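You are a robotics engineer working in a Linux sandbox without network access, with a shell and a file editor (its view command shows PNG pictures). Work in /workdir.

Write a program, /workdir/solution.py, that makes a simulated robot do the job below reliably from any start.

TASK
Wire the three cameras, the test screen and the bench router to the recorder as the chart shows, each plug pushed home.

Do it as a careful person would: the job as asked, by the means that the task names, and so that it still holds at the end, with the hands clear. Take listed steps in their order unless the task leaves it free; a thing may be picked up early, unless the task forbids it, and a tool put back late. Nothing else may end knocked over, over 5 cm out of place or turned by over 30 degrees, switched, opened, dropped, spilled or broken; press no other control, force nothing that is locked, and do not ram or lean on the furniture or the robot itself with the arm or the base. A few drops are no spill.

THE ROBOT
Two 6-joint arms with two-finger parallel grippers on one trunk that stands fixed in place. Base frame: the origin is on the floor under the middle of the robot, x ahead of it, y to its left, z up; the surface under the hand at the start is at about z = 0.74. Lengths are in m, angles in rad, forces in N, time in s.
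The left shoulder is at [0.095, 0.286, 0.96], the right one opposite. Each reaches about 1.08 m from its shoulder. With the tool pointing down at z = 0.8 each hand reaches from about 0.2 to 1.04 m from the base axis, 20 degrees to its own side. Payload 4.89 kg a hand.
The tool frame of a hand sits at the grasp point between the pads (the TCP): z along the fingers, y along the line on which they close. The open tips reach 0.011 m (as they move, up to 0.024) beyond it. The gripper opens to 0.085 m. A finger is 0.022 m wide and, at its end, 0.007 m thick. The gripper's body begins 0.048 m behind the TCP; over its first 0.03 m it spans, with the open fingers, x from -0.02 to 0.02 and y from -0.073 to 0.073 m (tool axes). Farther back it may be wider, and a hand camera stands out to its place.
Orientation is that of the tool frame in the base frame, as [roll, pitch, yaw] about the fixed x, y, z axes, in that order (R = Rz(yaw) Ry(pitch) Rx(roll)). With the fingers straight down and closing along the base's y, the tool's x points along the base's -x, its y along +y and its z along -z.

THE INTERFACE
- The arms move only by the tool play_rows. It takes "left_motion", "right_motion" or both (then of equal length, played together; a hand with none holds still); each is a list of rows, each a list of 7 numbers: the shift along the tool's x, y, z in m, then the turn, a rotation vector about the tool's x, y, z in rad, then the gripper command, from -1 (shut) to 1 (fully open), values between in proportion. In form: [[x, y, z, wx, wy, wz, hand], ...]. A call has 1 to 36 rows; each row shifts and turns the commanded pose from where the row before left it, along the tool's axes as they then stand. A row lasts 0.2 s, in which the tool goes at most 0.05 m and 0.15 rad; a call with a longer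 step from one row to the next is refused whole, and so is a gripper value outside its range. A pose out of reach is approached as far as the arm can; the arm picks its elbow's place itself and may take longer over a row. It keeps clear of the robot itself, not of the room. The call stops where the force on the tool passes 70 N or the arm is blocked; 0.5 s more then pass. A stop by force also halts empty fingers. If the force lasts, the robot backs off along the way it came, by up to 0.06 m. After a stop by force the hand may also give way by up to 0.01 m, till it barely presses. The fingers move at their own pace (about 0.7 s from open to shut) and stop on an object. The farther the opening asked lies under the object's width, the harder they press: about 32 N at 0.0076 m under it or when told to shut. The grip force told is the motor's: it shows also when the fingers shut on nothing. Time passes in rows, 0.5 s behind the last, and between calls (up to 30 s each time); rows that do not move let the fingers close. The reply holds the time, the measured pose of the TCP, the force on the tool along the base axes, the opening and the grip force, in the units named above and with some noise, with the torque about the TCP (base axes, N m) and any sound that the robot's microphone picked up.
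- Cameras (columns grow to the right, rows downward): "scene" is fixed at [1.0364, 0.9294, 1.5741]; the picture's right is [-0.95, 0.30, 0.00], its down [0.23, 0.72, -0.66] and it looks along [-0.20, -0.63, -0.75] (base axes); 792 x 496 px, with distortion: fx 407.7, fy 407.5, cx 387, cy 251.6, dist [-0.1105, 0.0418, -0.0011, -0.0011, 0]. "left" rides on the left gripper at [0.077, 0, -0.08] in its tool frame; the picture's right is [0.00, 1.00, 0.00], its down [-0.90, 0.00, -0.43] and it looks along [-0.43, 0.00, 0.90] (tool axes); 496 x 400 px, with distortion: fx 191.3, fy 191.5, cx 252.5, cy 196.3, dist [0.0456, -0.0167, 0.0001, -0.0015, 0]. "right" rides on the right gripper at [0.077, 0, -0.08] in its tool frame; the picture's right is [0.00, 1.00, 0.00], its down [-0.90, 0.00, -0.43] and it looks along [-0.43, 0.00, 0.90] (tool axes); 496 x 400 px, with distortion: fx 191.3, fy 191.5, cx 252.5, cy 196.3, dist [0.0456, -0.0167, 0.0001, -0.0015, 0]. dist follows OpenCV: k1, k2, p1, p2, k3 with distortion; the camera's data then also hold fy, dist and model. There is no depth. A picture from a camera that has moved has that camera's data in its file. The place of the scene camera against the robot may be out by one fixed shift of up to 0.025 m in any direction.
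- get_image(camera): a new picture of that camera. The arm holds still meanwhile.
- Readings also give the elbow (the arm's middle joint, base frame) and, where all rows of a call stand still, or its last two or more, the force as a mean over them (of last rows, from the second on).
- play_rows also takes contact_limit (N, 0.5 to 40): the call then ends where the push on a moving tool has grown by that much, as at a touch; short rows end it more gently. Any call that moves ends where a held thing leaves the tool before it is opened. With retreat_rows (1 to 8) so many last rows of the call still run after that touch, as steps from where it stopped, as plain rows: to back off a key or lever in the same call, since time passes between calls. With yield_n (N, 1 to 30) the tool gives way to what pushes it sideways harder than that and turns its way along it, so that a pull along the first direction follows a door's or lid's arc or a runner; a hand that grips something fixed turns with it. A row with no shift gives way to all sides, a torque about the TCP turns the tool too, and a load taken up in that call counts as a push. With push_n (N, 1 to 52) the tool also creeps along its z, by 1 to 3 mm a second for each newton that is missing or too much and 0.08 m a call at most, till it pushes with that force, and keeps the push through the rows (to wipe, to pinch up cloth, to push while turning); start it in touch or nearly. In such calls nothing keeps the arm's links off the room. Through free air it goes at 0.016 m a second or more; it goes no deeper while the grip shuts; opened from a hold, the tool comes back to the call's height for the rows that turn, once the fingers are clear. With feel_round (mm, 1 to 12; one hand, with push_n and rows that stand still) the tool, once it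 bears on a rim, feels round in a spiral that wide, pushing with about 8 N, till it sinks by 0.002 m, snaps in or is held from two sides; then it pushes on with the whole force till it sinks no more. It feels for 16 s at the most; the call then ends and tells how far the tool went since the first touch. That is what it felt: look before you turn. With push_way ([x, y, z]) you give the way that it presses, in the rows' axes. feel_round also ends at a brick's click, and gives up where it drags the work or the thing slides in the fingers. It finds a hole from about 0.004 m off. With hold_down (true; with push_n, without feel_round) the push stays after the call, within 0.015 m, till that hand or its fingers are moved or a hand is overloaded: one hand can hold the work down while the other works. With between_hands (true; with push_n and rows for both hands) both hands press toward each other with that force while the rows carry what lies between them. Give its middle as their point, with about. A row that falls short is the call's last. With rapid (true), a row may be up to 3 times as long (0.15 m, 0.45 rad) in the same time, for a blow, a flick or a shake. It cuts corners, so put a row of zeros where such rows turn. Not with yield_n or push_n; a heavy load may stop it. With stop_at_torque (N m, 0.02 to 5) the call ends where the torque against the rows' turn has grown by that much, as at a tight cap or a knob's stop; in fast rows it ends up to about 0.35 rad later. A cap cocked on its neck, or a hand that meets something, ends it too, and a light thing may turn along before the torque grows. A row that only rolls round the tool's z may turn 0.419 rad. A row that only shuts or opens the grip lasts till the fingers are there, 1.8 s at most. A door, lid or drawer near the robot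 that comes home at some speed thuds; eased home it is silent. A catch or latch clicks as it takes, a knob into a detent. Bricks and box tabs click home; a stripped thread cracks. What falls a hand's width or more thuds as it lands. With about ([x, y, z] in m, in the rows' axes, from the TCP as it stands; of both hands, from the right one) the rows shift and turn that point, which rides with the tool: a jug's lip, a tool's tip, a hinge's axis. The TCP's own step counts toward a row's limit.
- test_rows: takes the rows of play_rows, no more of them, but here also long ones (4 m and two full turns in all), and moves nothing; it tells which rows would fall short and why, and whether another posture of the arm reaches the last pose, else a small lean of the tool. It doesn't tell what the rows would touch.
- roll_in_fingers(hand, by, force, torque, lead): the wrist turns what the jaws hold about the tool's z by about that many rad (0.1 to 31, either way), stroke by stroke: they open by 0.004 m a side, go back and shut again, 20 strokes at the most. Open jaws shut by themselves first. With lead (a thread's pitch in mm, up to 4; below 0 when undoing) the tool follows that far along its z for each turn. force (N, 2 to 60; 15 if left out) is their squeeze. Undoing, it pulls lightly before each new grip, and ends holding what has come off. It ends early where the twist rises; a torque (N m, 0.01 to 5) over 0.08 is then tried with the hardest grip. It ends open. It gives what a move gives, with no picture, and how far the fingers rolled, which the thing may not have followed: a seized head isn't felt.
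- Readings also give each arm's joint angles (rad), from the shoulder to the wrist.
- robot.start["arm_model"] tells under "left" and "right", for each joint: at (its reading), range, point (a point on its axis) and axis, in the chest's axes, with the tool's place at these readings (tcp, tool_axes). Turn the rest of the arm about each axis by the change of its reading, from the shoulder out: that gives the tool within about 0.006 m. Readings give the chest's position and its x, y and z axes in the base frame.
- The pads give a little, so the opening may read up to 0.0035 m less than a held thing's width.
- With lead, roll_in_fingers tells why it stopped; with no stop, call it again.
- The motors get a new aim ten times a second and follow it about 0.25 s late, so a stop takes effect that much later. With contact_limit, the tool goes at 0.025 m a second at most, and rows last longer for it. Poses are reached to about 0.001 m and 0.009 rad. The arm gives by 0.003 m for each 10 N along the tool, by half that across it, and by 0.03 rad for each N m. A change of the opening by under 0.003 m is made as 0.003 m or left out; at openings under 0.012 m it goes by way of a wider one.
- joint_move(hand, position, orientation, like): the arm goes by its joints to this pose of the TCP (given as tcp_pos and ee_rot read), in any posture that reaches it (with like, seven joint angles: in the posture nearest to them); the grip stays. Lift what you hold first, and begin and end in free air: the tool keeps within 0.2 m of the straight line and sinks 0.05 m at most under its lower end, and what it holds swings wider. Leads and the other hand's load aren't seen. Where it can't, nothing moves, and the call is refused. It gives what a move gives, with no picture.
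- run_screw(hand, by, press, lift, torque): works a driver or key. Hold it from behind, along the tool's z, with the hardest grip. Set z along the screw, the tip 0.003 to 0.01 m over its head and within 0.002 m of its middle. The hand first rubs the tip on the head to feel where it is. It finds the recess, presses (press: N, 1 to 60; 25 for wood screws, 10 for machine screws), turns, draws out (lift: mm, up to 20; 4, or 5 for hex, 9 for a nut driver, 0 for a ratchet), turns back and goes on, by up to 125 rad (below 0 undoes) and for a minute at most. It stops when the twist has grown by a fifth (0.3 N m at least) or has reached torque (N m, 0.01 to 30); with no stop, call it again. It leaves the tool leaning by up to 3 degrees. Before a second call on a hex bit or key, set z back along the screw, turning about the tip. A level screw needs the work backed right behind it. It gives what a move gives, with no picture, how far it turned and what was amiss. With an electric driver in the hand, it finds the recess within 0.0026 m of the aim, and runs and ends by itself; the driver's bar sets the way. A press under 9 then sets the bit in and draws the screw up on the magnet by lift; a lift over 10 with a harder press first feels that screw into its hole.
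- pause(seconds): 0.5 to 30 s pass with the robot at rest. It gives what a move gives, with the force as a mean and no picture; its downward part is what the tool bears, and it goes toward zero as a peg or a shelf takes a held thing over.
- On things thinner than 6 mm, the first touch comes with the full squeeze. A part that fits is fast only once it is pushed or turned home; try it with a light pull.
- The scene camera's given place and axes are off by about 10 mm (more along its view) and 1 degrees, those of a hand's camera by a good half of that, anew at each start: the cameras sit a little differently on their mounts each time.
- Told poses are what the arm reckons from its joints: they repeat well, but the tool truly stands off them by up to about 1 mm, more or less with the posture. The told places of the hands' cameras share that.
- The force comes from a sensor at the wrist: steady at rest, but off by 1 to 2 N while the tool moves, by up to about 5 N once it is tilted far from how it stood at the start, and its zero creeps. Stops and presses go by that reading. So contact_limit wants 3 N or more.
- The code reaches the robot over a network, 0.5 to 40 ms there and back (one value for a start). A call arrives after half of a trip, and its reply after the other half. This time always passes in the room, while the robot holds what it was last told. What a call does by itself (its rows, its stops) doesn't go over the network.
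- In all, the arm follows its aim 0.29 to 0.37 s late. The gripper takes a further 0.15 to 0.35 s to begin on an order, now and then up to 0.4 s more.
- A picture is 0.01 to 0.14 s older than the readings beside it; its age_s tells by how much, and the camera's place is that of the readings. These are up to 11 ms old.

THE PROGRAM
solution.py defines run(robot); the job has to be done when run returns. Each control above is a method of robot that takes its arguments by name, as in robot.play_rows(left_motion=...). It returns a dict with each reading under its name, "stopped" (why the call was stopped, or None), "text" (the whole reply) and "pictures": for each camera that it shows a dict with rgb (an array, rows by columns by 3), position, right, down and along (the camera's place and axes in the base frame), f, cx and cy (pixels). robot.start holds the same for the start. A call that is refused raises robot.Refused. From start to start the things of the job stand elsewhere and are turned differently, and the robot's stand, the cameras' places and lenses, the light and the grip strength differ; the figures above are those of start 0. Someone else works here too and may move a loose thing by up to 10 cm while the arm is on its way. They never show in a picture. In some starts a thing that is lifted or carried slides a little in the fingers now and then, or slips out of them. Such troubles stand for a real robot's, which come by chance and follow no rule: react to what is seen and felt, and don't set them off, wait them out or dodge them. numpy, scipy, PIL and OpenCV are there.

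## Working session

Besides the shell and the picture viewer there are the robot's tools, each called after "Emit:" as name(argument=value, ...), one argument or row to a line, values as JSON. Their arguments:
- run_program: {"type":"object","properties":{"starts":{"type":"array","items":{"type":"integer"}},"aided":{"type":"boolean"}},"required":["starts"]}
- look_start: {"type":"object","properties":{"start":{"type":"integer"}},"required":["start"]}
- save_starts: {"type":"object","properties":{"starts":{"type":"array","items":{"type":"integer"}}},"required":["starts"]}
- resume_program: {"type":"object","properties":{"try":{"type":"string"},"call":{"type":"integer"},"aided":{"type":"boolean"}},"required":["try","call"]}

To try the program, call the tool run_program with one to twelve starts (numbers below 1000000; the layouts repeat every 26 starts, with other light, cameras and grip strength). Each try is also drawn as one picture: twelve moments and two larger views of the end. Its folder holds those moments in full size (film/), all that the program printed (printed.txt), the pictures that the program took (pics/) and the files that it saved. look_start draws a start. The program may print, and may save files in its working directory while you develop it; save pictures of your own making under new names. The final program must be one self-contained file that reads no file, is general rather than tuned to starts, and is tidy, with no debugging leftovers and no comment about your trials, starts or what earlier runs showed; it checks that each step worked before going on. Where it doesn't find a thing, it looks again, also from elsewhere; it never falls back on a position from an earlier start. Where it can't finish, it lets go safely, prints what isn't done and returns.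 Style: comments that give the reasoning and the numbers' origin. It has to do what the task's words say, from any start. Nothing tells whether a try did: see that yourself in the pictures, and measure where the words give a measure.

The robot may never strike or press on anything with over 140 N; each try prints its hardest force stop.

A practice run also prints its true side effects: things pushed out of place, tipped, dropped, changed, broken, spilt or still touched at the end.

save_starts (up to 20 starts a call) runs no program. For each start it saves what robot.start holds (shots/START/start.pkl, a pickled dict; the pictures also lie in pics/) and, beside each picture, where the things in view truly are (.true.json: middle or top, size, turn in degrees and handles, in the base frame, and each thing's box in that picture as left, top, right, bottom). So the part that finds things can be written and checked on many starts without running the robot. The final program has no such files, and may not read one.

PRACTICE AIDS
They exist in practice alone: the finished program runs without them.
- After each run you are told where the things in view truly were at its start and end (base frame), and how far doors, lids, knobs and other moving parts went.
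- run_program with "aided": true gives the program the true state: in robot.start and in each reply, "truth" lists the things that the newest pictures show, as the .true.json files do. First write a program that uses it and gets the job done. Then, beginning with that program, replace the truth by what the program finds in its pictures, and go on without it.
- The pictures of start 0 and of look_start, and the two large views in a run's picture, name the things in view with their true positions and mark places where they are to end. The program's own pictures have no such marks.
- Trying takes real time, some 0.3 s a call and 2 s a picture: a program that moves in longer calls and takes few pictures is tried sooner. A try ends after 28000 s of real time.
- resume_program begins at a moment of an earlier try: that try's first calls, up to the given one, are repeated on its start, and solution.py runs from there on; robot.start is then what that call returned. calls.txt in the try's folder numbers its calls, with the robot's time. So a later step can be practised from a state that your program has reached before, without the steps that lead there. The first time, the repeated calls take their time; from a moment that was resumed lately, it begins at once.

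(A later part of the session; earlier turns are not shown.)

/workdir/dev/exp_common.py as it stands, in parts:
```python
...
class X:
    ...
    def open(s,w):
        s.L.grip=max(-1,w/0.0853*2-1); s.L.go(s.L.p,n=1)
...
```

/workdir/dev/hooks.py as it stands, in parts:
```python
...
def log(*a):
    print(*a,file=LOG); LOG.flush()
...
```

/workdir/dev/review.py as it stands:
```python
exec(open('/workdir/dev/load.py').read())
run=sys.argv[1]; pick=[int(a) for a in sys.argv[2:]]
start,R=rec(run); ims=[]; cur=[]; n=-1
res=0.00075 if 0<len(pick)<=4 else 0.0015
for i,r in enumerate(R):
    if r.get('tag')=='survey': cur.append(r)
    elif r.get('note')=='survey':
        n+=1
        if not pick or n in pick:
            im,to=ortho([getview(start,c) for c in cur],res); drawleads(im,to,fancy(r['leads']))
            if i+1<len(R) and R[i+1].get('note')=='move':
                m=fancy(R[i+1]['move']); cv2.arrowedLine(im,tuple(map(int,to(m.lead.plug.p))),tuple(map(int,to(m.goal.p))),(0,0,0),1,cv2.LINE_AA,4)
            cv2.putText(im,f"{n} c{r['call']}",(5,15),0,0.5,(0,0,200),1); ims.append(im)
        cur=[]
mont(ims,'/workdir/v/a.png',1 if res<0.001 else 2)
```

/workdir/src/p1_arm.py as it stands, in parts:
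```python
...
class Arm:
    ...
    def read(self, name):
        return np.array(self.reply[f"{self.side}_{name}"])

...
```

Emit:
run_program(
  starts=[2002,2010,2018,2021,2026,2003,2016,2007],
)

```text
start 2002: the program ran to its end; ended at 976 s after 584 calls; force stops 0; side effects: none; picture: runs/022_start2002/film.png
truly, at the start (base frame, m): yellow video lead middle [0.866, 0.404, 0.743]; yellow video plug middle [1.035, 0.509, 0.746], turned -57.0 degrees; yellow video plug middle [0.701, 0.29, 0.746], turned 124.0 degrees; yellow video lead middle [0.937, 0.508, 0.743]; yellow video plug middle [1.084, 0.644, 0.746], turned -47.0 degrees; yellow video plug middle [0.791, 0.372, 0.746], turned 133.0 degrees; yellow video lead middle [0.739, 0.235, 0.743]; yellow video plug middle [0.867, 0.387, 0.746], turned -39.0 degrees; yellow video plug middle [0.611, 0.082, 0.746], turned 141.0 degrees; black screen lead middle [0.568, 0.1, 0.743]; black screen plug middle [0.716, 0.234, 0.746], turned -48.0 degrees; black screen plug middle [0.421, -0.034, 0.746], turned 132.0 degrees; blue network lead middle [0.523, 0.184, 0.743]; blue network plug middle [0.669, 0.324, 0.746], turned -46.0 degrees; blue network plug middle [0.377, 0.044, 0.746], turned 134.0 degrees
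truly, at the end (base frame, m): yellow video lead middle [0.852, 0.394, 0.758]; yellow video plug middle [0.993, 0.414, 0.78], turned -135.0 degrees; yellow video plug middle [0.823, 0.244, 0.78], turned -135.0 degrees; yellow video lead middle [0.845, 0.414, 0.76]; yellow video plug middle [0.937, 0.357, 0.78], turned -135.0 degrees; yellow video plug middle [0.882, 0.303, 0.779], turned -135.0 degrees; yellow video lead middle [0.899, 0.428, 0.764]; yellow video plug middle [1.05, 0.47, 0.779], turned -135.0 degrees; yellow video plug middle [0.853, 0.273, 0.78], turned -135.0 degrees; black screen lead middle [0.665, 0.227, 0.759]; black screen plug middle [0.785, 0.206, 0.779], turned -135.0 degrees; black screen plug middle [0.671, 0.093, 0.779], turned -135.0 degrees; blue network lead middle [0.609, 0.157, 0.763]; blue network plug middle [0.75, 0.167, 0.78], turned -135.0 degrees; blue network plug middle [0.589, 0.006, 0.78], turned -135.0 degrees; sample lamp middle [1.368, 0.527, 0.888], turned -135.0 degrees
All ten plugs are home.

start 2010: the program ran to its end; ended at 2810 s after 1465 calls; force stops 1, the hardest at 70 N; side effects: none; picture: runs/022_start2010/film.png
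truly, at the start (base frame, m): yellow video lead middle [0.794, 0.481, 0.743]; yellow video plug middle [0.913, 0.639, 0.746], turned -42.0 degrees; yellow video plug middle [0.665, 0.336, 0.746], turned 131.0 degrees; yellow video lead middle [0.87, 0.534, 0.744]; yellow video plug middle [1.005, 0.675, 0.746], turned -49.0 degrees; yellow video plug middle [0.708, 0.444, 0.747], turned 100.0 degrees; yellow video lead middle [0.716, 0.267, 0.744]; yellow video plug middle [0.87, 0.394, 0.746], turned -49.0 degrees; yellow video plug middle [0.561, 0.141, 0.747], turned 130.0 degrees; black screen lead middle [0.533, 0.158, 0.743]; black screen plug middle [0.675, 0.298, 0.746], turned -45.0 degrees; black screen plug middle [0.392, 0.017, 0.746], turned 135.0 degrees; blue network lead middle [0.628, 0.156, 0.744]; blue network plug middle [0.783, 0.283, 0.747], turned -53.0 degrees; blue network plug middle [0.479, 0.021, 0.746], turned 133.0 degrees
truly, at the end (base frame, m): yellow video lead middle [0.824, 0.432, 0.761]; yellow video plug middle [0.958, 0.45, 0.78], turned -136.0 degrees; yellow video plug middle [0.788, 0.279, 0.78], turned -136.0 degrees; yellow video lead middle [0.863, 0.461, 0.758]; yellow video plug middle [1.014, 0.506, 0.78], turned -135.0 degrees; yellow video plug middle [0.817, 0.309, 0.78], turned -135.0 degrees; yellow video lead middle [0.825, 0.425, 0.777]; yellow video plug middle [0.901, 0.393, 0.78], turned -29.0 degrees; yellow video plug middle [0.847, 0.339, 0.78], turned -136.0 degrees; black screen lead middle [0.63, 0.263, 0.759]; black screen plug middle [0.749, 0.241, 0.779], turned -135.0 degrees; black screen plug middle [0.636, 0.128, 0.779], turned -135.0 degrees; blue network lead middle [0.574, 0.193, 0.763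]; blue network plug middle [0.714, 0.202, 0.78], turned -134.0 degrees; blue network plug middle [0.553, 0.041, 0.78], turned -135.0 degrees; sample lamp middle [1.333, 0.563, 0.888], turned -135.0 degrees
  return _methods._mean(a, axis=axis, dtype=dtype,
  ret = um.true_divide(
All ten plugs are home.

start 2018: the program ran to its end; ended at 1127 s after 623 calls; force stops 0; side effects: none; picture: runs/022_start2018/film.png
truly, at the start (base frame, m): yellow video lead middle [0.85, 0.562, 0.743]; yellow video plug middle [0.984, 0.71, 0.746], turned -42.0 degrees; yellow video plug middle [0.717, 0.414, 0.746], turned 138.0 degrees; yellow video lead middle [0.864, 0.442, 0.744]; yellow video plug middle [1.021, 0.563, 0.746], turned -54.0 degrees; yellow video plug middle [0.7, 0.334, 0.747], turned 118.0 degrees; yellow video lead middle [0.768, 0.322, 0.744]; yellow video plug middle [0.93, 0.43, 0.747], turned -70.0 degrees; yellow video plug middle [0.626, 0.182, 0.746], turned 138.0 degrees; black screen lead middle [0.671, 0.186, 0.743]; black screen plug middle [0.81, 0.33, 0.746], turned -44.0 degrees; black screen plug middle [0.533, 0.043, 0.746], turned 136.0 degrees; blue network lead middle [0.468, 0.191, 0.743]; blue network plug middle [0.618, 0.327, 0.746], turned -48.0 degrees; blue network plug middle [0.319, 0.055, 0.746], turned 132.0 degrees; caddy leaflet middle [0.828, -0.199, 0.873], turned 45.0 degrees
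truly, at the end (base frame, m): yellow video lead middle [0.806, 0.447, 0.761]; yellow video plug middle [0.901, 0.393, 0.78], turned -135.0 degrees; yellow video plug middle [0.847, 0.338, 0.78], turned -135.0 degrees; yellow video lead middle [0.866, 0.463, 0.762]; yellow video plug middle [1.015, 0.506, 0.78], turned -135.0 degrees; yellow video plug middle [0.817, 0.309, 0.779], turned -136.0 degrees; yellow video lead middle [0.816, 0.43, 0.758]; yellow video plug middle [0.958, 0.449, 0.78], turned -135.0 degrees; yellow video plug middle [0.788, 0.279, 0.779], turned -136.0 degrees; black screen lead middle [0.628, 0.261, 0.76]; black screen plug middle [0.749, 0.241, 0.78], turned -135.0 degrees; black screen plug middle [0.636, 0.128, 0.78], turned -135.0 degrees; blue network lead middle [0.574, 0.192, 0.764]; blue network plug middle [0.715, 0.202, 0.78], turned -135.0 degrees; blue network plug middle [0.553, 0.041, 0.78], turned -135.0 degrees; wiring chart middle [1.128, 0.244, 0.873], turned -135.0 degrees
All ten plugs are home.

start 2021: the program ran to its end; ended at 1111 s after 634 calls; force stops 0; side effects: none; picture: runs/022_start2021/film.png
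truly, at the start (base frame, m): yellow video lead middle [0.857, 0.555, 0.743]; yellow video plug middle [0.99, 0.697, 0.746], turned -53.0 degrees; yellow video plug middle [0.731, 0.405, 0.746], turned 136.0 degrees; yellow video lead middle [0.877, 0.567, 0.744]; yellow video plug middle [1.034, 0.69, 0.746], turned -52.0 degrees; yellow video plug middle [0.717, 0.448, 0.746], turned 127.0 degrees; yellow video lead middle [0.824, 0.36, 0.743]; yellow video plug middle [0.965, 0.501, 0.746], turned -45.0 degrees; yellow video plug middle [0.685, 0.216, 0.747], turned 138.0 degrees; black screen lead middle [0.61, 0.161, 0.743]; black screen plug middle [0.77, 0.28, 0.749], turned -55.0 degrees; black screen plug middle [0.453, 0.038, 0.746], turned 127.0 degrees; blue network lead middle [0.497, 0.185, 0.743]; blue network plug middle [0.639, 0.33, 0.746], turned -44.0 degrees; blue network plug middle [0.356, 0.04, 0.746], turned 136.0 degrees
truly, at the end (base frame, m): yellow video lead middle [0.863, 0.463, 0.765]; yellow video plug middle [1.014, 0.506, 0.779], turned -135.0 degrees; yellow video plug middle [0.817, 0.309, 0.78], turned -135.0 degrees; yellow video lead middle [0.809, 0.449, 0.761]; yellow video plug middle [0.901, 0.393, 0.78], turned -135.0 degrees; yellow video plug middle [0.847, 0.338, 0.78], turned -135.0 degrees; yellow video lead middle [0.816, 0.429, 0.758]; yellow video plug middle [0.958, 0.449, 0.78], turned -135.0 degrees; yellow video plug middle [0.788, 0.279, 0.78], turned -135.0 degrees; black screen lead middle [0.626, 0.26, 0.76]; black screen plug middle [0.749, 0.241, 0.78], turned -135.0 degrees; black screen plug middle [0.636, 0.128, 0.78], turned -135.0 degrees; blue network lead middle [0.573, 0.192, 0.764];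 blue network plug middle [0.714, 0.202, 0.78], turned -135.0 degrees; blue network plug middle [0.553, 0.041, 0.78], turned -135.0 degrees; sample lamp middle [1.333, 0.562, 0.888], turned -135.0 degrees
All ten plugs are home.

start 2026: the program ran to its end; ended at 1505 s after 815 calls; force stops 0; side effects: none; picture: runs/022_start2026/film.png
truly, at the start (base frame, m): yellow video lead middle [0.934, 0.565, 0.744]; yellow video plug middle [1.09, 0.69, 0.746], turned -51.0 degrees; yellow video plug middle [0.772, 0.449, 0.746], turned 125.0 degrees; yellow video lead middle [0.882, 0.543, 0.743]; yellow video plug middle [0.999, 0.704, 0.746], turned -37.0 degrees; yellow video plug middle [0.763, 0.385, 0.746], turned 140.0 degrees; yellow video lead middle [0.734, 0.267, 0.743]; yellow video plug middle [0.875, 0.405, 0.746], turned -49.0 degrees; yellow video plug middle [0.581, 0.15, 0.746], turned 117.0 degrees; black screen lead middle [0.648, 0.165, 0.745]; black screen plug middle [0.781, 0.313, 0.746], turned -40.0 degrees; black screen plug middle [0.504, 0.03, 0.746], turned 131.0 degrees; blue network lead middle [0.517, 0.2, 0.743]; blue network plug middle [0.658, 0.346, 0.746], turned -44.0 degrees; blue network plug middle [0.377, 0.055, 0.746], turned 136.0 degrees
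truly, at the end (base frame, m): yellow video lead middle [0.814, 0.431, 0.765]; yellow video plug middle [0.958, 0.45, 0.78], turned -135.0 degrees; yellow video plug middle [0.787, 0.279, 0.78], turned -135.0 degrees; yellow video lead middle [0.81, 0.45, 0.761]; yellow video plug middle [0.901, 0.393, 0.78], turned -135.0 degrees; yellow video plug middle [0.847, 0.339, 0.779], turned -135.0 degrees; yellow video lead middle [0.865, 0.462, 0.761]; yellow video plug middle [1.014, 0.506, 0.78], turned -135.0 degrees; yellow video plug middle [0.817, 0.309, 0.78], turned -135.0 degrees; black screen lead middle [0.629, 0.263, 0.759]; black screen plug middle [0.749, 0.241, 0.779], turned -135.0 degrees; black screen plug middle [0.636, 0.128, 0.78], turned -135.0 degrees; blue network lead middle [0.573, 0.192, 0.764]; blue network plug middle [0.714, 0.202, 0.78], turned -134.0 degrees; blue network plug middle [0.553, 0.041, 0.78], turned -135.0 degrees; sample lamp middle [1.333, 0.563, 0.888], turned -135.0 degrees
All ten plugs are home.

start 2003: the program ran to its end; ended at 1034 s after 605 calls; force stops 0; side effects: none; picture: runs/022_start2003/film.png
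truly, at the start (base frame, m): yellow video lead middle [0.832, 0.601, 0.743]; yellow video plug middle [0.96, 0.754, 0.746], turned -40.0 degrees; yellow video plug middle [0.703, 0.448, 0.746], turned 140.0 degrees; yellow video lead middle [0.88, 0.498, 0.743]; yellow video plug middle [1.008, 0.651, 0.746], turned -40.0 degrees; yellow video plug middle [0.75, 0.347, 0.747], turned 137.0 degrees; yellow video lead middle [0.798, 0.403, 0.744]; yellow video plug middle [0.933, 0.55, 0.747], turned -43.0 degrees; yellow video plug middle [0.663, 0.255, 0.746], turned 137.0 degrees; black screen lead middle [0.489, 0.169, 0.743]; black screen plug middle [0.637, 0.303, 0.746], turned -48.0 degrees; black screen plug middle [0.341, 0.035, 0.746], turned 132.0 degrees; blue network lead middle [0.455, 0.235, 0.743]; blue network plug middle [0.611, 0.364, 0.746], turned -50.0 degrees; blue network plug middle [0.3, 0.105, 0.746], turned 130.0 degrees; caddy leaflet middle [0.793, -0.164, 0.873], turned 45.0 degrees
truly, at the end (base frame, m): yellow video lead middle [0.78, 0.464, 0.759]; yellow video plug middle [0.923, 0.485, 0.78], turned -135.0 degrees; yellow video plug middle [0.752, 0.314, 0.78], turned -135.0 degrees; yellow video lead middle [0.776, 0.485, 0.76]; yellow video plug middle [0.866, 0.428, 0.78], turned -135.0 degrees; yellow video plug middle [0.811, 0.374, 0.78], turned -135.0 degrees; yellow video lead middle [0.829, 0.498, 0.761]; yellow video plug middle [0.979, 0.541, 0.779], turned -135.0 degrees; yellow video plug middle [0.782, 0.344, 0.78], turned -136.0 degrees; black screen lead middle [0.591, 0.296, 0.76]; black screen plug middle [0.714, 0.276, 0.78], turned -135.0 degrees; black screen plug middle [0.601, 0.163, 0.78], turned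 -135.0 degrees; blue network lead middle [0.538, 0.228, 0.764]; blue network plug middle [0.679, 0.237, 0.78], turned -134.0 degrees; blue network plug middle [0.518, 0.076, 0.78], turned -135.0 degrees; wiring chart middle [1.069, 0.25, 0.873], turned -133.0 degrees
All ten plugs are home.

start 2016: the program ran to its end; ended at 1286 s after 706 calls; force stops 0; side effects: none; picture: runs/022_start2016/film.png
truly, at the start (base frame, m): yellow video lead middle [0.867, 0.546, 0.743]; yellow video plug middle [1.012, 0.683, 0.746], turned -47.0 degrees; yellow video plug middle [0.721, 0.41, 0.746], turned 133.0 degrees; yellow video lead middle [0.941, 0.469, 0.743]; yellow video plug middle [1.086, 0.606, 0.746], turned -47.0 degrees; yellow video plug middle [0.796, 0.332, 0.746], turned 133.0 degrees; yellow video lead middle [0.693, 0.28, 0.744]; yellow video plug middle [0.843, 0.411, 0.746], turned -48.0 degrees; yellow video plug middle [0.528, 0.171, 0.747], turned 116.0 degrees; black screen lead middle [0.545, 0.106, 0.743]; black screen plug middle [0.633, 0.286, 0.746], turned -18.0 degrees; black screen plug middle [0.427, -0.052, 0.746], turned 141.0 degrees; blue network lead middle [0.502, 0.211, 0.743]; blue network plug middle [0.638, 0.361, 0.746], turned -42.0 degrees; blue network plug middle [0.366, 0.061, 0.746], turned 138.0 degrees; caddy leaflet middle [0.828, -0.199, 0.873], turned 45.0 degrees
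truly, at the end (base frame, m): yellow video lead middle [0.863, 0.463, 0.765]; yellow video plug middle [1.014, 0.506, 0.78], turned -135.0 degrees; yellow video plug middle [0.817, 0.309, 0.78], turned -135.0 degrees; yellow video lead middle [0.81, 0.45, 0.76]; yellow video plug middle [0.901, 0.393, 0.78], turned -135.0 degrees; yellow video plug middle [0.847, 0.338, 0.78], turned -135.0 degrees; yellow video lead middle [0.816, 0.429, 0.758]; yellow video plug middle [0.958, 0.449, 0.779], turned -135.0 degrees; yellow video plug middle [0.788, 0.279, 0.78], turned -135.0 degrees; black screen lead middle [0.63, 0.262, 0.76]; black screen plug middle [0.749, 0.241, 0.78], turned -135.0 degrees; black screen plug middle [0.636, 0.128, 0.78], turned -135.0 degrees; blue network lead middle [0.574, 0.192, 0.763]; blue network plug middle [0.715, 0.202, 0.78], turned -135.0 degrees; blue network plug middle [0.553, 0.041, 0.78], turned -135.0 degrees; sample lamp middle [1.333, 0.562, 0.888], turned -135.0 degrees
All ten plugs are home.

start 2007: the program ran to its end; ended at 1020 s after 608 calls; force stops 0; side effects: none; picture: runs/022_start2007/film.png
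truly, at the start (base frame, m): yellow video lead middle [0.774, 0.518, 0.743]; yellow video plug middle [0.906, 0.669, 0.746], turned -41.0 degrees; yellow video plug middle [0.643, 0.368, 0.746], turned 139.0 degrees; yellow video lead middle [0.882, 0.53, 0.743]; yellow video plug middle [0.992, 0.696, 0.746], turned -34.0 degrees; yellow video plug middle [0.765, 0.369, 0.746], turned 141.0 degrees; yellow video lead middle [0.684, 0.296, 0.743]; yellow video plug middle [0.812, 0.451, 0.746], turned -36.0 degrees; yellow video plug middle [0.55, 0.148, 0.746], turned 138.0 degrees; black screen lead middle [0.517, 0.175, 0.743]; black screen plug middle [0.66, 0.315, 0.746], turned -46.0 degrees; black screen plug middle [0.375, 0.036, 0.746], turned 134.0 degrees; blue network lead middle [0.484, 0.25, 0.743]; blue network plug middle [0.623, 0.397, 0.746], turned -43.0 degrees; blue network plug middle [0.345, 0.102, 0.746], turned 137.0 degrees
truly, at the end (base frame, m): yellow video lead middle [0.779, 0.466, 0.763]; yellow video plug middle [0.922, 0.485, 0.779], turned -135.0 degrees; yellow video plug middle [0.752, 0.314, 0.78], turned -135.0 degrees; yellow video lead middle [0.784, 0.488, 0.759]; yellow video plug middle [0.812, 0.374, 0.78], turned -135.0 degrees; yellow video lead middle [0.827, 0.5, 0.769]; yellow video plug middle [0.979, 0.541, 0.78], turned -135.0 degrees; black screen lead middle [0.594, 0.298, 0.759]; black screen plug middle [0.714, 0.276, 0.78], turned -135.0 degrees; black screen plug middle [0.601, 0.163, 0.78], turned -135.0 degrees; blue network lead middle [0.537, 0.227, 0.763]; blue network plug middle [0.679, 0.237, 0.78], turned -134.0 degrees; blue network plug middle [0.518, 0.076, 0.779], turned -135.0 degrees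; sample lamp middle [1.298, 0.598, 0.888], turned -135.0 degrees; wiring chart middle [1.084, 0.203, 0.873], turned -135.0 degrees
All ten plugs are home.
```

```bash
cd /workdir; cp -r src /tmp/src_022; ./lg.sh runs/022*
```

```text
022_start2002 | 0 y-49,-86>y-289,-113 s | 1 y15,-129>CAM 1 | 2 y103,-75>CAM 2 | 3 y136,-134>CAM 3 | 4 y-332,-127>y-332,-170 s | 5 k166,-84>SCREEN | 6 b137,-181>NET | 7 y-326,-171>GATE | 8 y-244,-61>STAIRS | 9 k448,-120>TEST SCREEN | 10 b461,-197>ROUTER | 11 y-268,-118>LOBBY
022_start2003 | 0 y62,-38>y62,-85 s | 1 y66,-84>CAM 1 | 2 y-197,-72>y-277,-141 s | 3 k173,-88>SCREEN | 4 k447,-121>k487,-113 | 5 b151,-150>NET | 6 y106,-61>CAM 2 | 7 k455,-112>TEST SCREEN | 8 b454,-195>ROUTER | 9 y24,-144>CAM 3 | 10 y-342,-72>GATE | 11 y-237,-176>STAIRS | 12 y-280,-145>LOBBY
022_start2007 | 0 y-54,-69>y-294,-170 s touch@64 | 1 y36,-45>y36,-170 s | 2 y39,-170>CAM 1 | 3 y85,-79>CAM 2 {11+9 8 7+9 7 9+22} | 4 y123,-130>CAM 3 | 5 y-242,-158>y-242,-85 s | 6 k148,-81>SCREEN | 7 b118,-164>NET | 8 y-329,-124>GATE | 9 y-227,-95>STAIRS | 10 y-262,-177>LOBBY | 11 k446,-106>TEST SCREEN | 12 b467,-166>ROUTER
022_start2010 | 0 y-55,-37>y-295,-113 s lost FAIL | 1 y-56,-28>y-296,-113 c | 2 k539,-111>k565,-85 | 3 y22,-187>y62,-170 s | 4 b314,-63>b444,-85 touch@178 | 5 y161,-106>y201,-170 s STOP@205 FAIL | 6 y160,-109>y240,-170 s {36 11 10 20 18} {37 12 10 18 17} | 7 b77,-108>b37,-85 s | 8 y234,-132>y234,-170 s | 9 y243,-172>CAM 1 {99 9 8 16 13} {99 9 8 15 13} {99 14 9 17 16} | 10 y-155,-95>y-335,-85 {41 9 8 17 16} {36 10 9 16 14} | 11 b308,-126>b488,-113 s {65 10 9 13 14} {95 11 10 13 13} {96 12 10 13 17} | 12 b99,-71>b139,-85 {96 10 9 16 11} {94 11 10 15 13} {104 12 12 19 14} | 13 y-336,-140>y-256,-113 {100 9 8 16 10} {102 10+26 9+26 15 13} {99 9 9 17 12} | 14 y130,-166>y90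,-170 s {97 10 10 17 12} {98 10 10 15 13} {98 11 9 17 13} | 15 y90,-171>CAM 2 {104+7 9 9 17 11} {103+15 11+15 11 16 13} {39+6 28+6 9+25 19 13} | 16 y131,-142>CAM 3 {104 10 10 18 12} {102+6 11 10+6 17 13} {103+12 9+12 9 18 12} | 17 y-151,-153>y-331,-85 s {108+13 11 11+13 17 11} {31+0 17+0 11 16 13} | 18 y-268,-128>y-308,-141 | 19 b137,-85>b97,-170 {57+16 12+16 11 11 11} | 20 k189,-127>SCREEN {53+15 11+15 10 13 10} | 21 b91,-171>NET {117+18 11+18 10 19 10} {27+15 11+15 10 18 9} | 22 k446,-105>k446,-170 s {51+17 11 11+17 18 10} {29+9 11+9 11 16 10} | 23 y-297,-140>y-257,-141 | 24 y-280,-83>GATE | 25 k447,-171>TEST SCREEN | 26 b454,-138>ROUTER {20+14 19+14 11 13 11} | 27 y-230,-187>STAIRS | 28 GATE>y-107,-110 pop@1265 touch@1267 | 29 y-133,-78>y-313,-85 c {55 13 9 13 10} {41 12 10 13 10} | 30 y-238,-37>y-318,-85 s {35 11 8 13 10} | 31 y-285,-83>GATE {90 11 9 13 11} | 32 y-258,-144>LOBBY {95 11 11 14 10}
022_start2016 | 0 y-49,-69>y-289,-113 s | 1 k458,-47>k565,-113 s | 2 y208,-120>y128,-85 s | 3 y41,-47>y81,-113 s | 4 y81,-112>CAM 1 | 5 y38,-155>CAM 2 feel 
  rock 6.0 | 6 y132,-82>CAM 3 | 7 k168,-124>SCREEN lost FAIL | 8 k118,-40>SCREEN | 9 b133,-179>NET feel | 10 y-321,-40>GATE | 11 y-249,-123>y-249,-85 s | 12 k446,-134>TEST SCREEN | 13 y-248,-83>STAIRS | 14 y-274,-148>LOBBY | 15 b466,-177>ROUTER
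022_start2018 | 0 y-123,-21>y-253,-113 s | 1 b171,-169>NET feel | 2 k431,-28>k471,-85 c | 3 k93,-40>k133,-170 s | 4 y39,-161>CAM 1 feel | 5 y108,-114>CAM 2 feel 
  rock 6.0 | 6 y141,-74>CAM 3 feel | 7 k131,-170>SCREEN | 8 y-317,-183>GATE | 9 y-246,-118>STAIRS | 10 y-287,-57>LOBBY | 11 k448,-88>TEST SCREEN | 12 b465,-190>ROUTER
022_start2021 | 0 y200,-44>y160,-113 s | 1 k491,-81>k565,-113 | 2 y15,-185>CAM 1 | 3 y35,-145>CAM 2 | 4 y161,-114>CAM 3 | 5 y-327,-139>GATE | 6 k174,-42>k134,-85 s | 7 k134,-85>SCREEN | 8 k446,-125>k486,-85 s | 9 b154,-157>NET | 10 k454,-86>TEST SCREEN | 11 b456,-173>ROUTER | 12 y-241,-41>STAIRS | 13 y-270,-168>LOBBY
022_start2026 {9 6 6 36 9+27} {10 6 6 37 8} | 0 y321,-70>y281,-113 s | 1 y-107,-40>y-287,-85 s lost FAIL | 2 y-106,-16>y-286,-85 c | 3 b130,-154>NET | 4 y-25,-146>y15,-170 | 5 y27,-107>CAM 1 | 6 k61,-39>k101,-141 c touch@275 FAIL | 7 k461,-40>k461,-113 c c3.09 touch@300 FAIL | 8 k460,-44>k460,-113 s | 9 k69,-38>k149,-170 s | 10 y108,-100>CAM 2 | 11 k146,-172>SCREEN | 12 k453,-124>k453,-85 s | 13 k451,-86>TEST SCREEN | 14 b461,-166>ROUTER | 15 y16,-171>CAM 3 | 16 y-248,-124>y-208,-85 s | 17 y-329,-159>GATE {8+15 7+15 6 11 8} | 18 y-211,-88>STAIRS | 19 y-292,-97>LOBBY
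```

View /workdir/runs/022_start2010/film.png

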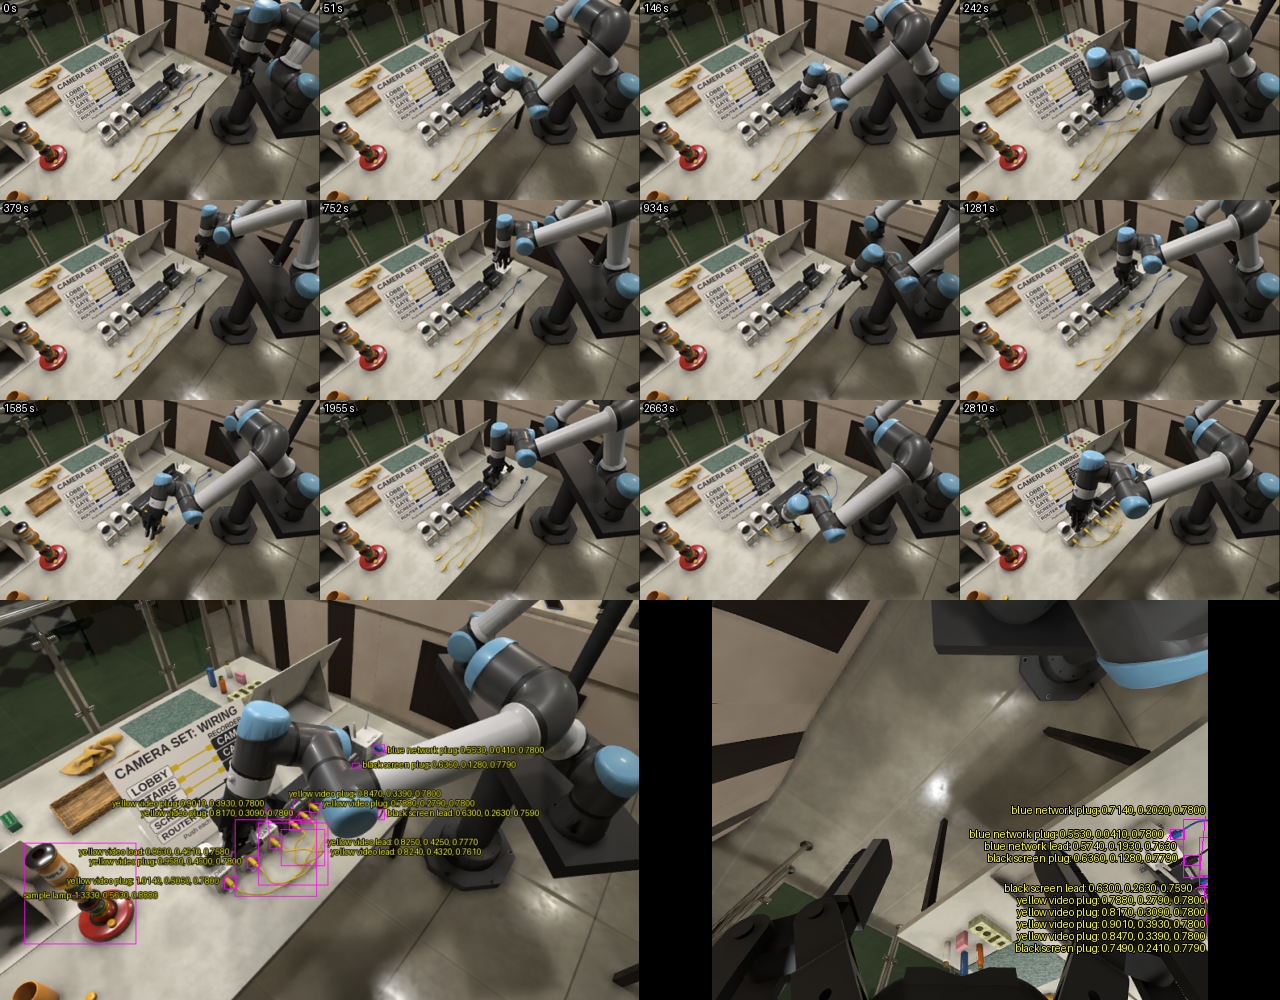

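```bash
cd /workdir; awk '/^MOVE 5 /,/^MOVE 7 /' runs/022_start2010/log.txt | cut -c1-330 | head -40; echo; awk '/^MOVE 7 /,/^MOVE 8 /' runs/022_start2016/log.txt | cut -c1-330; grep -n "70\b.*N\|force on the tool pass" runs/022_start2010/calls.txt | head
```

```text
MOVE 5 yel(161,-106,6 h-37 p-0) -> yel(201,-170,6 h0 p0) -3.17 shift [-37.   5.  -9.] 0.92
      198 399  p [157.8 -82.3 108.6] F [ 0.6 -0.1  2.4] w 22.8 0.0 
      200 404  p [159.9 -87.6 155.5] F [-0.4 -1.2  0.5] w 22.8 0.1 
      201 408 {'contact_limit': 7.0} p [160.6 -88.3  91.7] F [-0.1 -0.6  0.6] w 22.8 0.0 
  there [1.0, 1.0]
  close 0.96 yel(161,-106,6 h-39 p-0) error None
      203 410 {'contact_limit': 4.0} p [159.7 -95.3  53.3] F [-0.2 -1.1  0.9] w 22.8 0.1 
      204 412 {'contact_limit': 4.0} p [159.2 -99.2  33. ] F [-0.8 -1.1  0.3] w 22.8 0.1 
      205 413  p [158.5 -98.   36.6] F [ 0.6 -0.7  3.5] w 0.0 27.5 ['stops so far: 1, the hardest at 70 N', 'stopped in row 1 (left hand): the force on the tool passed its limit at 70 N (the readings are from after the stop); the commanded pose is now the measured one']
  FAILED
      206 414  p [158.5 -98.2  36.2] F [-0.8 -0.1  0.6] w 12.7 0.1 ['stops so far: 1, the hardest at 70 N']
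      207 417 {'contact_limit': 7.0} p [160.3 -90.   85.9] F [-1.3 -0.7  0.1] w 12.7 0.1 ['stops so far: 1, the hardest at 70 N']
      208 420 {'contact_limit': 7.0} p [160.5 -89.2 154.8] F [-0.6 -0.7 -0.2] w 12.7 0.0 ['stops so far: 1, the hardest at 70 N']
  seen 21 9 9 15 22 
  leads ['yel(160,-109,6 h-36 p0)~yel(-224,-110,7 h186 p1)', 'yel(-260,-180,7 h185 p1)~yel(130,-141,6 h-5 p-0)', 'yel(-336,-140,7 h178 p1)~yel(63,-169,6 h-1 p-0)', 'bla(588,-83,6 h-6 p1)~bla(198,-130,6 h190 p-0)', 'blu(443,-85,8 h0 p6)~blu(53,-47,7 h147 p2)']
MOVE 6 yel(160,-109,6 h-36 p0) -> yel(240,-170,6 h0 p0) -1.09 shift [-36.   5.  -9.] 2.41
      225 456  p [156.6 -85.3 109.3] F [-0.1 -0.7  2.3] w 12.7 0.1 ['stops so far: 1, the hardest at 70 N']
      227 460  p [158.7 -91.5 155. ] F [-0.4 -0.6  0.4] w 22.8 0.0 ['stops so far: 1, the hardest at 70 N']
      228 464 {'contact_limit': 7.0} p [158.6 -91.3  92.5] F [-0.6 -0.8  0.7] w 22.8 0.0 ['stops so far: 1, the hardest at 70 N']
  there [1.0, 1.0]
  close 0.96 yel(159,-108,7 h-37 p-1) error None
      230 467 {'contact_limit': 4.0} p [157.3 -98.3  52.7] F [-0.5 -0.5  1.1] w 22.8 0.2 ['stops so far: 1, the hardest at 70 N']
      231 468 {'contact_limit': 4.0} p [ 157.1 -100.7   32.9] F [-0.6 -1.1  0.2] w 22.8 0.1 ['stops so far: 1, the hardest at 70 N']
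      232 470  p [ 157.1 -100.6   32.9] F [ 0.1 -0.9  0.2] w 13.2 33.9 ['stops so far: 1, the hardest at 70 N']
      233 476 {'contact_limit': 7.0} p [ 233.4 -166.    87.4] F [-1.1  0.3 -0.1] w 13.2 33.9 ['stops so far: 1, the hardest at 70 N']
      234 479 {'contact_limit': 4.0} p [ 233.4 -165.9   34.1] F [0.  0.  0.6] w 13.2 33.9 ['stops so far: 1, the hardest at 70 N']
      235 480  p [ 233.4 -165.9   34.1] F [-0.4 -0.2  0.4] w 22.1 0.1 ['stops so far: 1, the hardest at 70 N']
      236 483 {'contact_limit': 7.0} p [ 228.7 -157.4   83.3] F [ 0.4 -0.1  0.4] w 22.1 0.0 ['stops so far: 1, the hardest at 70 N']
      237 486 {'contact_limit': 7.0} p [ 228.3 -158.2  154.4] F [-0.1  0.2  0.1] w 22.1 0.1 ['stops so far: 1, the hardest at 70 N']
  seen 36 11 10 20 18 
  seen 37 12 10 18 17 
  leads ['yel(-260,-180,6 h185 p0)~yel(130,-143,5 h-4 p0)', 'yel(243,-169,8 h-8 p8)~yel(-151,-103,6 h179 p0)', 'yel(63,-169,7 h-0 p-2)~yel(-336,-140,6 h178 p0)', 'bla(198,-130,6 h191 p0)~bla(588,-83,6 h-7 p-0)', 'blu(445,-79,7 h5 p5)~blu(77,-108,8 h148 p8)']
MOVE 7 blu(77,-108,8 h148 p8) -> blu(37,-85,6 h180 p0) -4.63 shift [148.  15.   9.] 0.24

MOVE 7 bla(168,-124,6 h193 p0) -> SCREEN 0.3 push [193.  25.   0.] 0.0
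      315 603  p [ 170.4 -104.4  108. ] F [-0.5 -0.6 -0.1] w 20.9 0.0 
      317 607  p [ 202.7 -115.1  154.8] F [-0.7 -0.8  0. ] w 30.8 0.0 
      318 611 {'contact_limit': 7.0} p [ 204.1 -116.5   81.9] F [ 0.6 -0.3  0.5] w 30.8 0.1 
  there [0.98, 1.0]
  close 0.94 bla(168,-124,7 h193 p1) error None
      320 614 {'contact_limit': 4.0} p [ 186.8 -119.5   46. ] F [-0.5 -1.1  0.7] w 30.8 0.0 
      321 615 {'contact_limit': 4.0} p [ 178.3 -122.2   28.2] F [-0.6 -0.6  0.2] w 30.8 0.0 
      322 617  p [ 178.3 -122.2   28.2] F [-0.5 -0.5  0.5] w 20.9 38.8 
      323 623 {'contact_limit': 7.0} p [138.7 -65.4  87.9] F [-0.8 -1.8 -0.4] w 12.5 1.6 
      324 623 {'contact_limit': 7.0} p [138.6 -65.5  87.8] F [-0.4 -1.3 -0.3] w 0.0 31.0 ['stopped in row 1 (left hand): the held thing left the tool; the commanded pose is now the measured one']
  FAILED
      325 625  p [138.6 -65.5  87.8] F [-0.4 -1.6 -0.4] w 12.7 0.0 
      326 627 {'contact_limit': 7.0} p [138.2 -86.3 133.4] F [-0.9 -1.5 -1.1] w 12.7 0.0 
      327 629 {'contact_limit': 7.0} p [139.4 -86.3 154.9] F [-1.1 -1.7 -0.3] w 12.7 0.0 
  seen 8 7 7 9 15+17 
  leads ['CAM 2~yel(-282,-147,7 h180 p3)', 'CAM 3~yel(-249,-123,7 h175 p2)', 'yel(-322,-40,7 h155 p2)~CAM 1', 'bla(449,-133,6 h16 p-0)~bla(118,-40,6 h116 p-0)', 'blu(534,-159,7 h-1 p1)~blu(133,-179,6 h183 p0)']
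MOVE 8 bla(118,-40,6 h116 p-0) -> SCREEN -2.83 push [116.  25.   0.] 0.08
```

```bash
cd /workdir; python dev/review.py 022_start2010 5 10 27 28; cat src/p2_view.py
```

```text
# ----------------------------------------------------------------------------- pictures

class View:
    """A picture with its camera, placed in the bench frame."""

    def __init__(self, picture, arm, mount=np.zeros(6), on_hand=True):
        self.rgb = picture["rgb"].astype(np.float32)
        self.K = np.array([[picture["f"], 0, picture["cx"]],
                           [0, picture.get("fy", picture["f"]), picture["cy"]], [0, 0, 1.0]])
        self.lens = np.array(picture.get("dist", np.zeros(5)), float)
        axes = np.array([picture["right"], picture["down"], picture["along"]]).T
        self.told = Rotation.from_matrix(axes).as_matrix(), np.array(picture["position"])
        self.place(arm.axes, arm.origin, mount)
        self.clear = np.ones(self.rgb.shape[:2], np.float32)
        if on_hand:
            self.mask_fingers(arm.measured(), arm.width)
        self.balance(np.median(self.rgb[self.rgb.sum(2) > np.percentile(self.rgb.sum(2), 70)], 0))

    def place(self, axes, origin, mount):
        """mount: the camera's true shift and turn from its told pose, in its own axes."""
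        R, p = self.told
        self.p = (p + R @ mount[:3] - origin) @ axes
        self.R = axes.T @ R @ Rotation.from_rotvec(mount[3:]).as_matrix()

    def balance(self, white):
        """Colours relative to the table's, which takes out the light and the colour cast.
        Each tint is linear in the colour, so an edge lies at half its step."""
        self.colour = self.rgb / np.maximum(white, 1).astype(np.float32)
        r, g, b = np.moveaxis(self.colour, 2, 0)
        self.grey = (r + g + b) / 3
        self.tint = {"yellow": (r + g) / 2 - b, "blue": b - r, "black": 1 - np.maximum(g, (r + b) / 2)}

    def mask_fingers(self, pose, opening):
        rows, cols = self.clear.shape
        u, v = np.meshgrid(np.arange(0, cols, 2) + 0.5, np.arange(0, rows, 2) + 0.5)
        eye = (self.p - pose.p) @ pose.R
        rays = self.rays(np.stack([u, v], -1)) @ pose.R
        hidden = np.zeros(u.shape, bool)
        for x in (-FINGER_HALF, 0.0, FINGER_HALF, 0.02):
            _, y, z = np.moveaxis(eye + rays * ((x - eye[0]) / np.minimum(rays[..., :1], -1e-3)), -1, 0)
            depth, inner, outer = finger_outline(z, opening)
            hidden |= ((z < FINGER_END + 0.002) & (abs(x) <= depth)
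                       & (abs(y) > inner - 0.001) & (abs(y) < outer + 0.004))
        self.clear = cv2.resize(1 - hidden.astype(np.float32), (cols, rows), interpolation=cv2.INTER_NEAREST)

    def pixels(self, points):
        q = (np.asarray(points) - self.p) @ self.R
        depth = np.maximum(q[..., 2], 1e-3)
        x, y = q[..., 0] / depth, q[..., 1] / depth
        rr = np.minimum(x * x + y * y, 3.2)    # the lens model holds to the corners only
        k1, k2, p1, p2, k3 = self.lens
        gain = 1 + rr * (k1 + rr * (k2 + rr * k3)) + 2 * np.clip(p1 * y + p2 * x, -0.1, 0.1)
        return np.stack([self.K[0, 0] * (x * gain + p2 * rr) + self.K[0, 2],
                         self.K[1, 1] * (y * gain + p1 * rr) + self.K[1, 2]], -1)

    def rays(self, pixels):
        pixels = np.asarray(pixels, float)
        q = cv2.undistortPoints(pixels.reshape(-1, 1, 2), self.K, self.lens).reshape(pixels.shape)
        return unit(np.concatenate([q, np.ones_like(q[..., :1])], -1) @ self.R.T)

    def on_plane(self, pixels, height):
        rays = self.rays(pixels)
        return self.p + rays * (height - self.p[2]) / np.minimum(rays[..., 2:], -1e-3)


def sample(image, pixels):
    """Values of a one-channel image between its pixels; 0 outside it."""
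    return ndimage.map_coordinates(image, [pixels[..., 1], pixels[..., 0]], order=1)


def blur(image, sigma):
    return cv2.GaussianBlur(image, (0, 0), sigma)


def disc(size):
    return cv2.getStructuringElement(cv2.MORPH_ELLIPSE, (size, size))


def plane_grid(origin, across, down, us, vs):
    return origin + us[None, :, None] * across + vs[:, None, None] * down


def peaks(image, size, floor):
    """Local maxima as (column, row), the highest first."""
    rows, cols = np.nonzero((image == ndimage.maximum_filter(image, size)) & (image > floor))
    return np.c_[cols, rows][np.argsort(-image[rows, cols])]


def summit(a, b, c):
    """Where the parabola through three evenly spaced values peaks, from the middle one."""
    return (a - c) / (2 * (a - 2 * b + c) - 1e-9)
```

View /workdir/v/a.png

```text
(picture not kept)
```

```bash
cd /workdir; cat dev/zoom.py; python dev/zoom.py 022_start2010 10,10,-70 20,0,-70 24,0,-70; cat > dev/t_grasps.py <<'E'
import glob,re,numpy as np,collections
S=collections.defaultdict(list)
for f in sorted(sum([glob.glob(f'/workdir/runs/{p}*/log.txt') for p in '011 013 014 019 022'.split()],[])):
    for m in open(f).read().split('MOVE ')[1:]:
        h=re.match(r'\d+ (\w+)\(\S+?,\S+?,(\d+) .* (push|shift|cord) \[(.*)\] (\S+)',m)
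        if not h or h[3]!='shift': continue
        _,tilt,lean=map(float,h[4].split()); body=m.split('  seen')[0]
        z=re.findall(r"4.0\} p \[(.*?)\]",body)
        if len(z)<2: continue
        z=float(z[1].split()[2]); t,l=np.radians([tilt,abs(lean)]); w={'yel':13,'bla':21,'blu':15}[h[1]]
        corner=z-(24*np.cos(t)+11*np.sin(t))*np.cos(l); hi=corner+w/2*np.sin(l)-max(int(h[2])-7.5,0)
        S[h[1],abs(lean)].append((round(hi,1),int(tilt),'X' if 'FAILED' in body else ''))
for k in sorted(S): print(k,' '.join(f'{a}/{t}{x}' for a,t,x in sorted(S[k])))
E
python dev/t_grasps.py
```

```text
exec(open('/workdir/dev/load.py').read())
# usage: zoom.py RUN idx,x,y[,half] ...  : three nearest survey views of that point
run=sys.argv[1]; start,R=rec(run); S=[]; cur=[]
for r in R:
    if r.get('tag')=='survey': cur.append(r)
    elif r.get('note')=='survey': S.append(cur); cur=[]
ims=[]
for a in sys.argv[2:]:
    i,x,y,*h=map(int,a.split(',')); p=np.array([x,y,5])/1000
    V=sorted([getview(start,c) for c in S[i]],key=lambda v:np.linalg.norm(v.p-p))[:3]
    ims+=[crop(v,p,half=(h or [80])[0]/1000,size=480)[120:360] for v in V]
mont(ims,'/workdir/v/a.png',3)
('bla', 9.0) 6.0/15 6.1/15 6.2/15 6.4/5 6.5/5 6.5/15 6.5/15 6.6/32 6.7/5 6.7/15 6.7/25 6.8/5 6.8/15 6.9/5 6.9/5 6.9/15 6.9/25 7.0/15 7.0/25 11.3/5X
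('blu', 9.0) 5.5/15 6.0/15
('yel', 0.0) 0.9/5 1.4/5 1.5/5 1.7/5 4.9/5 5.7/5
('yel', 9.0) 3.2/15 4.3/32 5.0/5 5.0/5 5.2/15 5.2/15 5.2/32 5.3/15 5.3/15 5.3/15 5.4/15 5.5/5 5.5/25 5.5/32 5.6/15 5.6/32 5.7/15 5.7/15 5.7/15 5.7/32 5.8/5 5.8/5 5.8/15 5.8/15 5.9/5 6.0/5 6.0/5 6.0/15 6.0/15 6.0/15 6.1/5 6.1/25 6.2/5 6.2/5 6.2/5 6.3/5 6.3/25 6.3/32 8.6/5 9.3/5 9.4/5 9.5/5X 9.8/5X 9.8/25 10.0/5
('yel', 17.0) 7.8/15 8.4/5 8.5/15 8.7/5 8.7/15 8.8/5 8.8/5 8.8/5 8.8/15 8.9/5 8.9/15 8.9/15 9.0/5 9.0/15 9.0/15 9.0/15 9.1/5 9.1/5 9.1/5X 9.2/5 9.3/5X 9.3/15 9.3/32 9.3/32 9.5/15 9.5/32 9.5/32 9.7/5 9.7/32 10.1/5 13.2/5X
```

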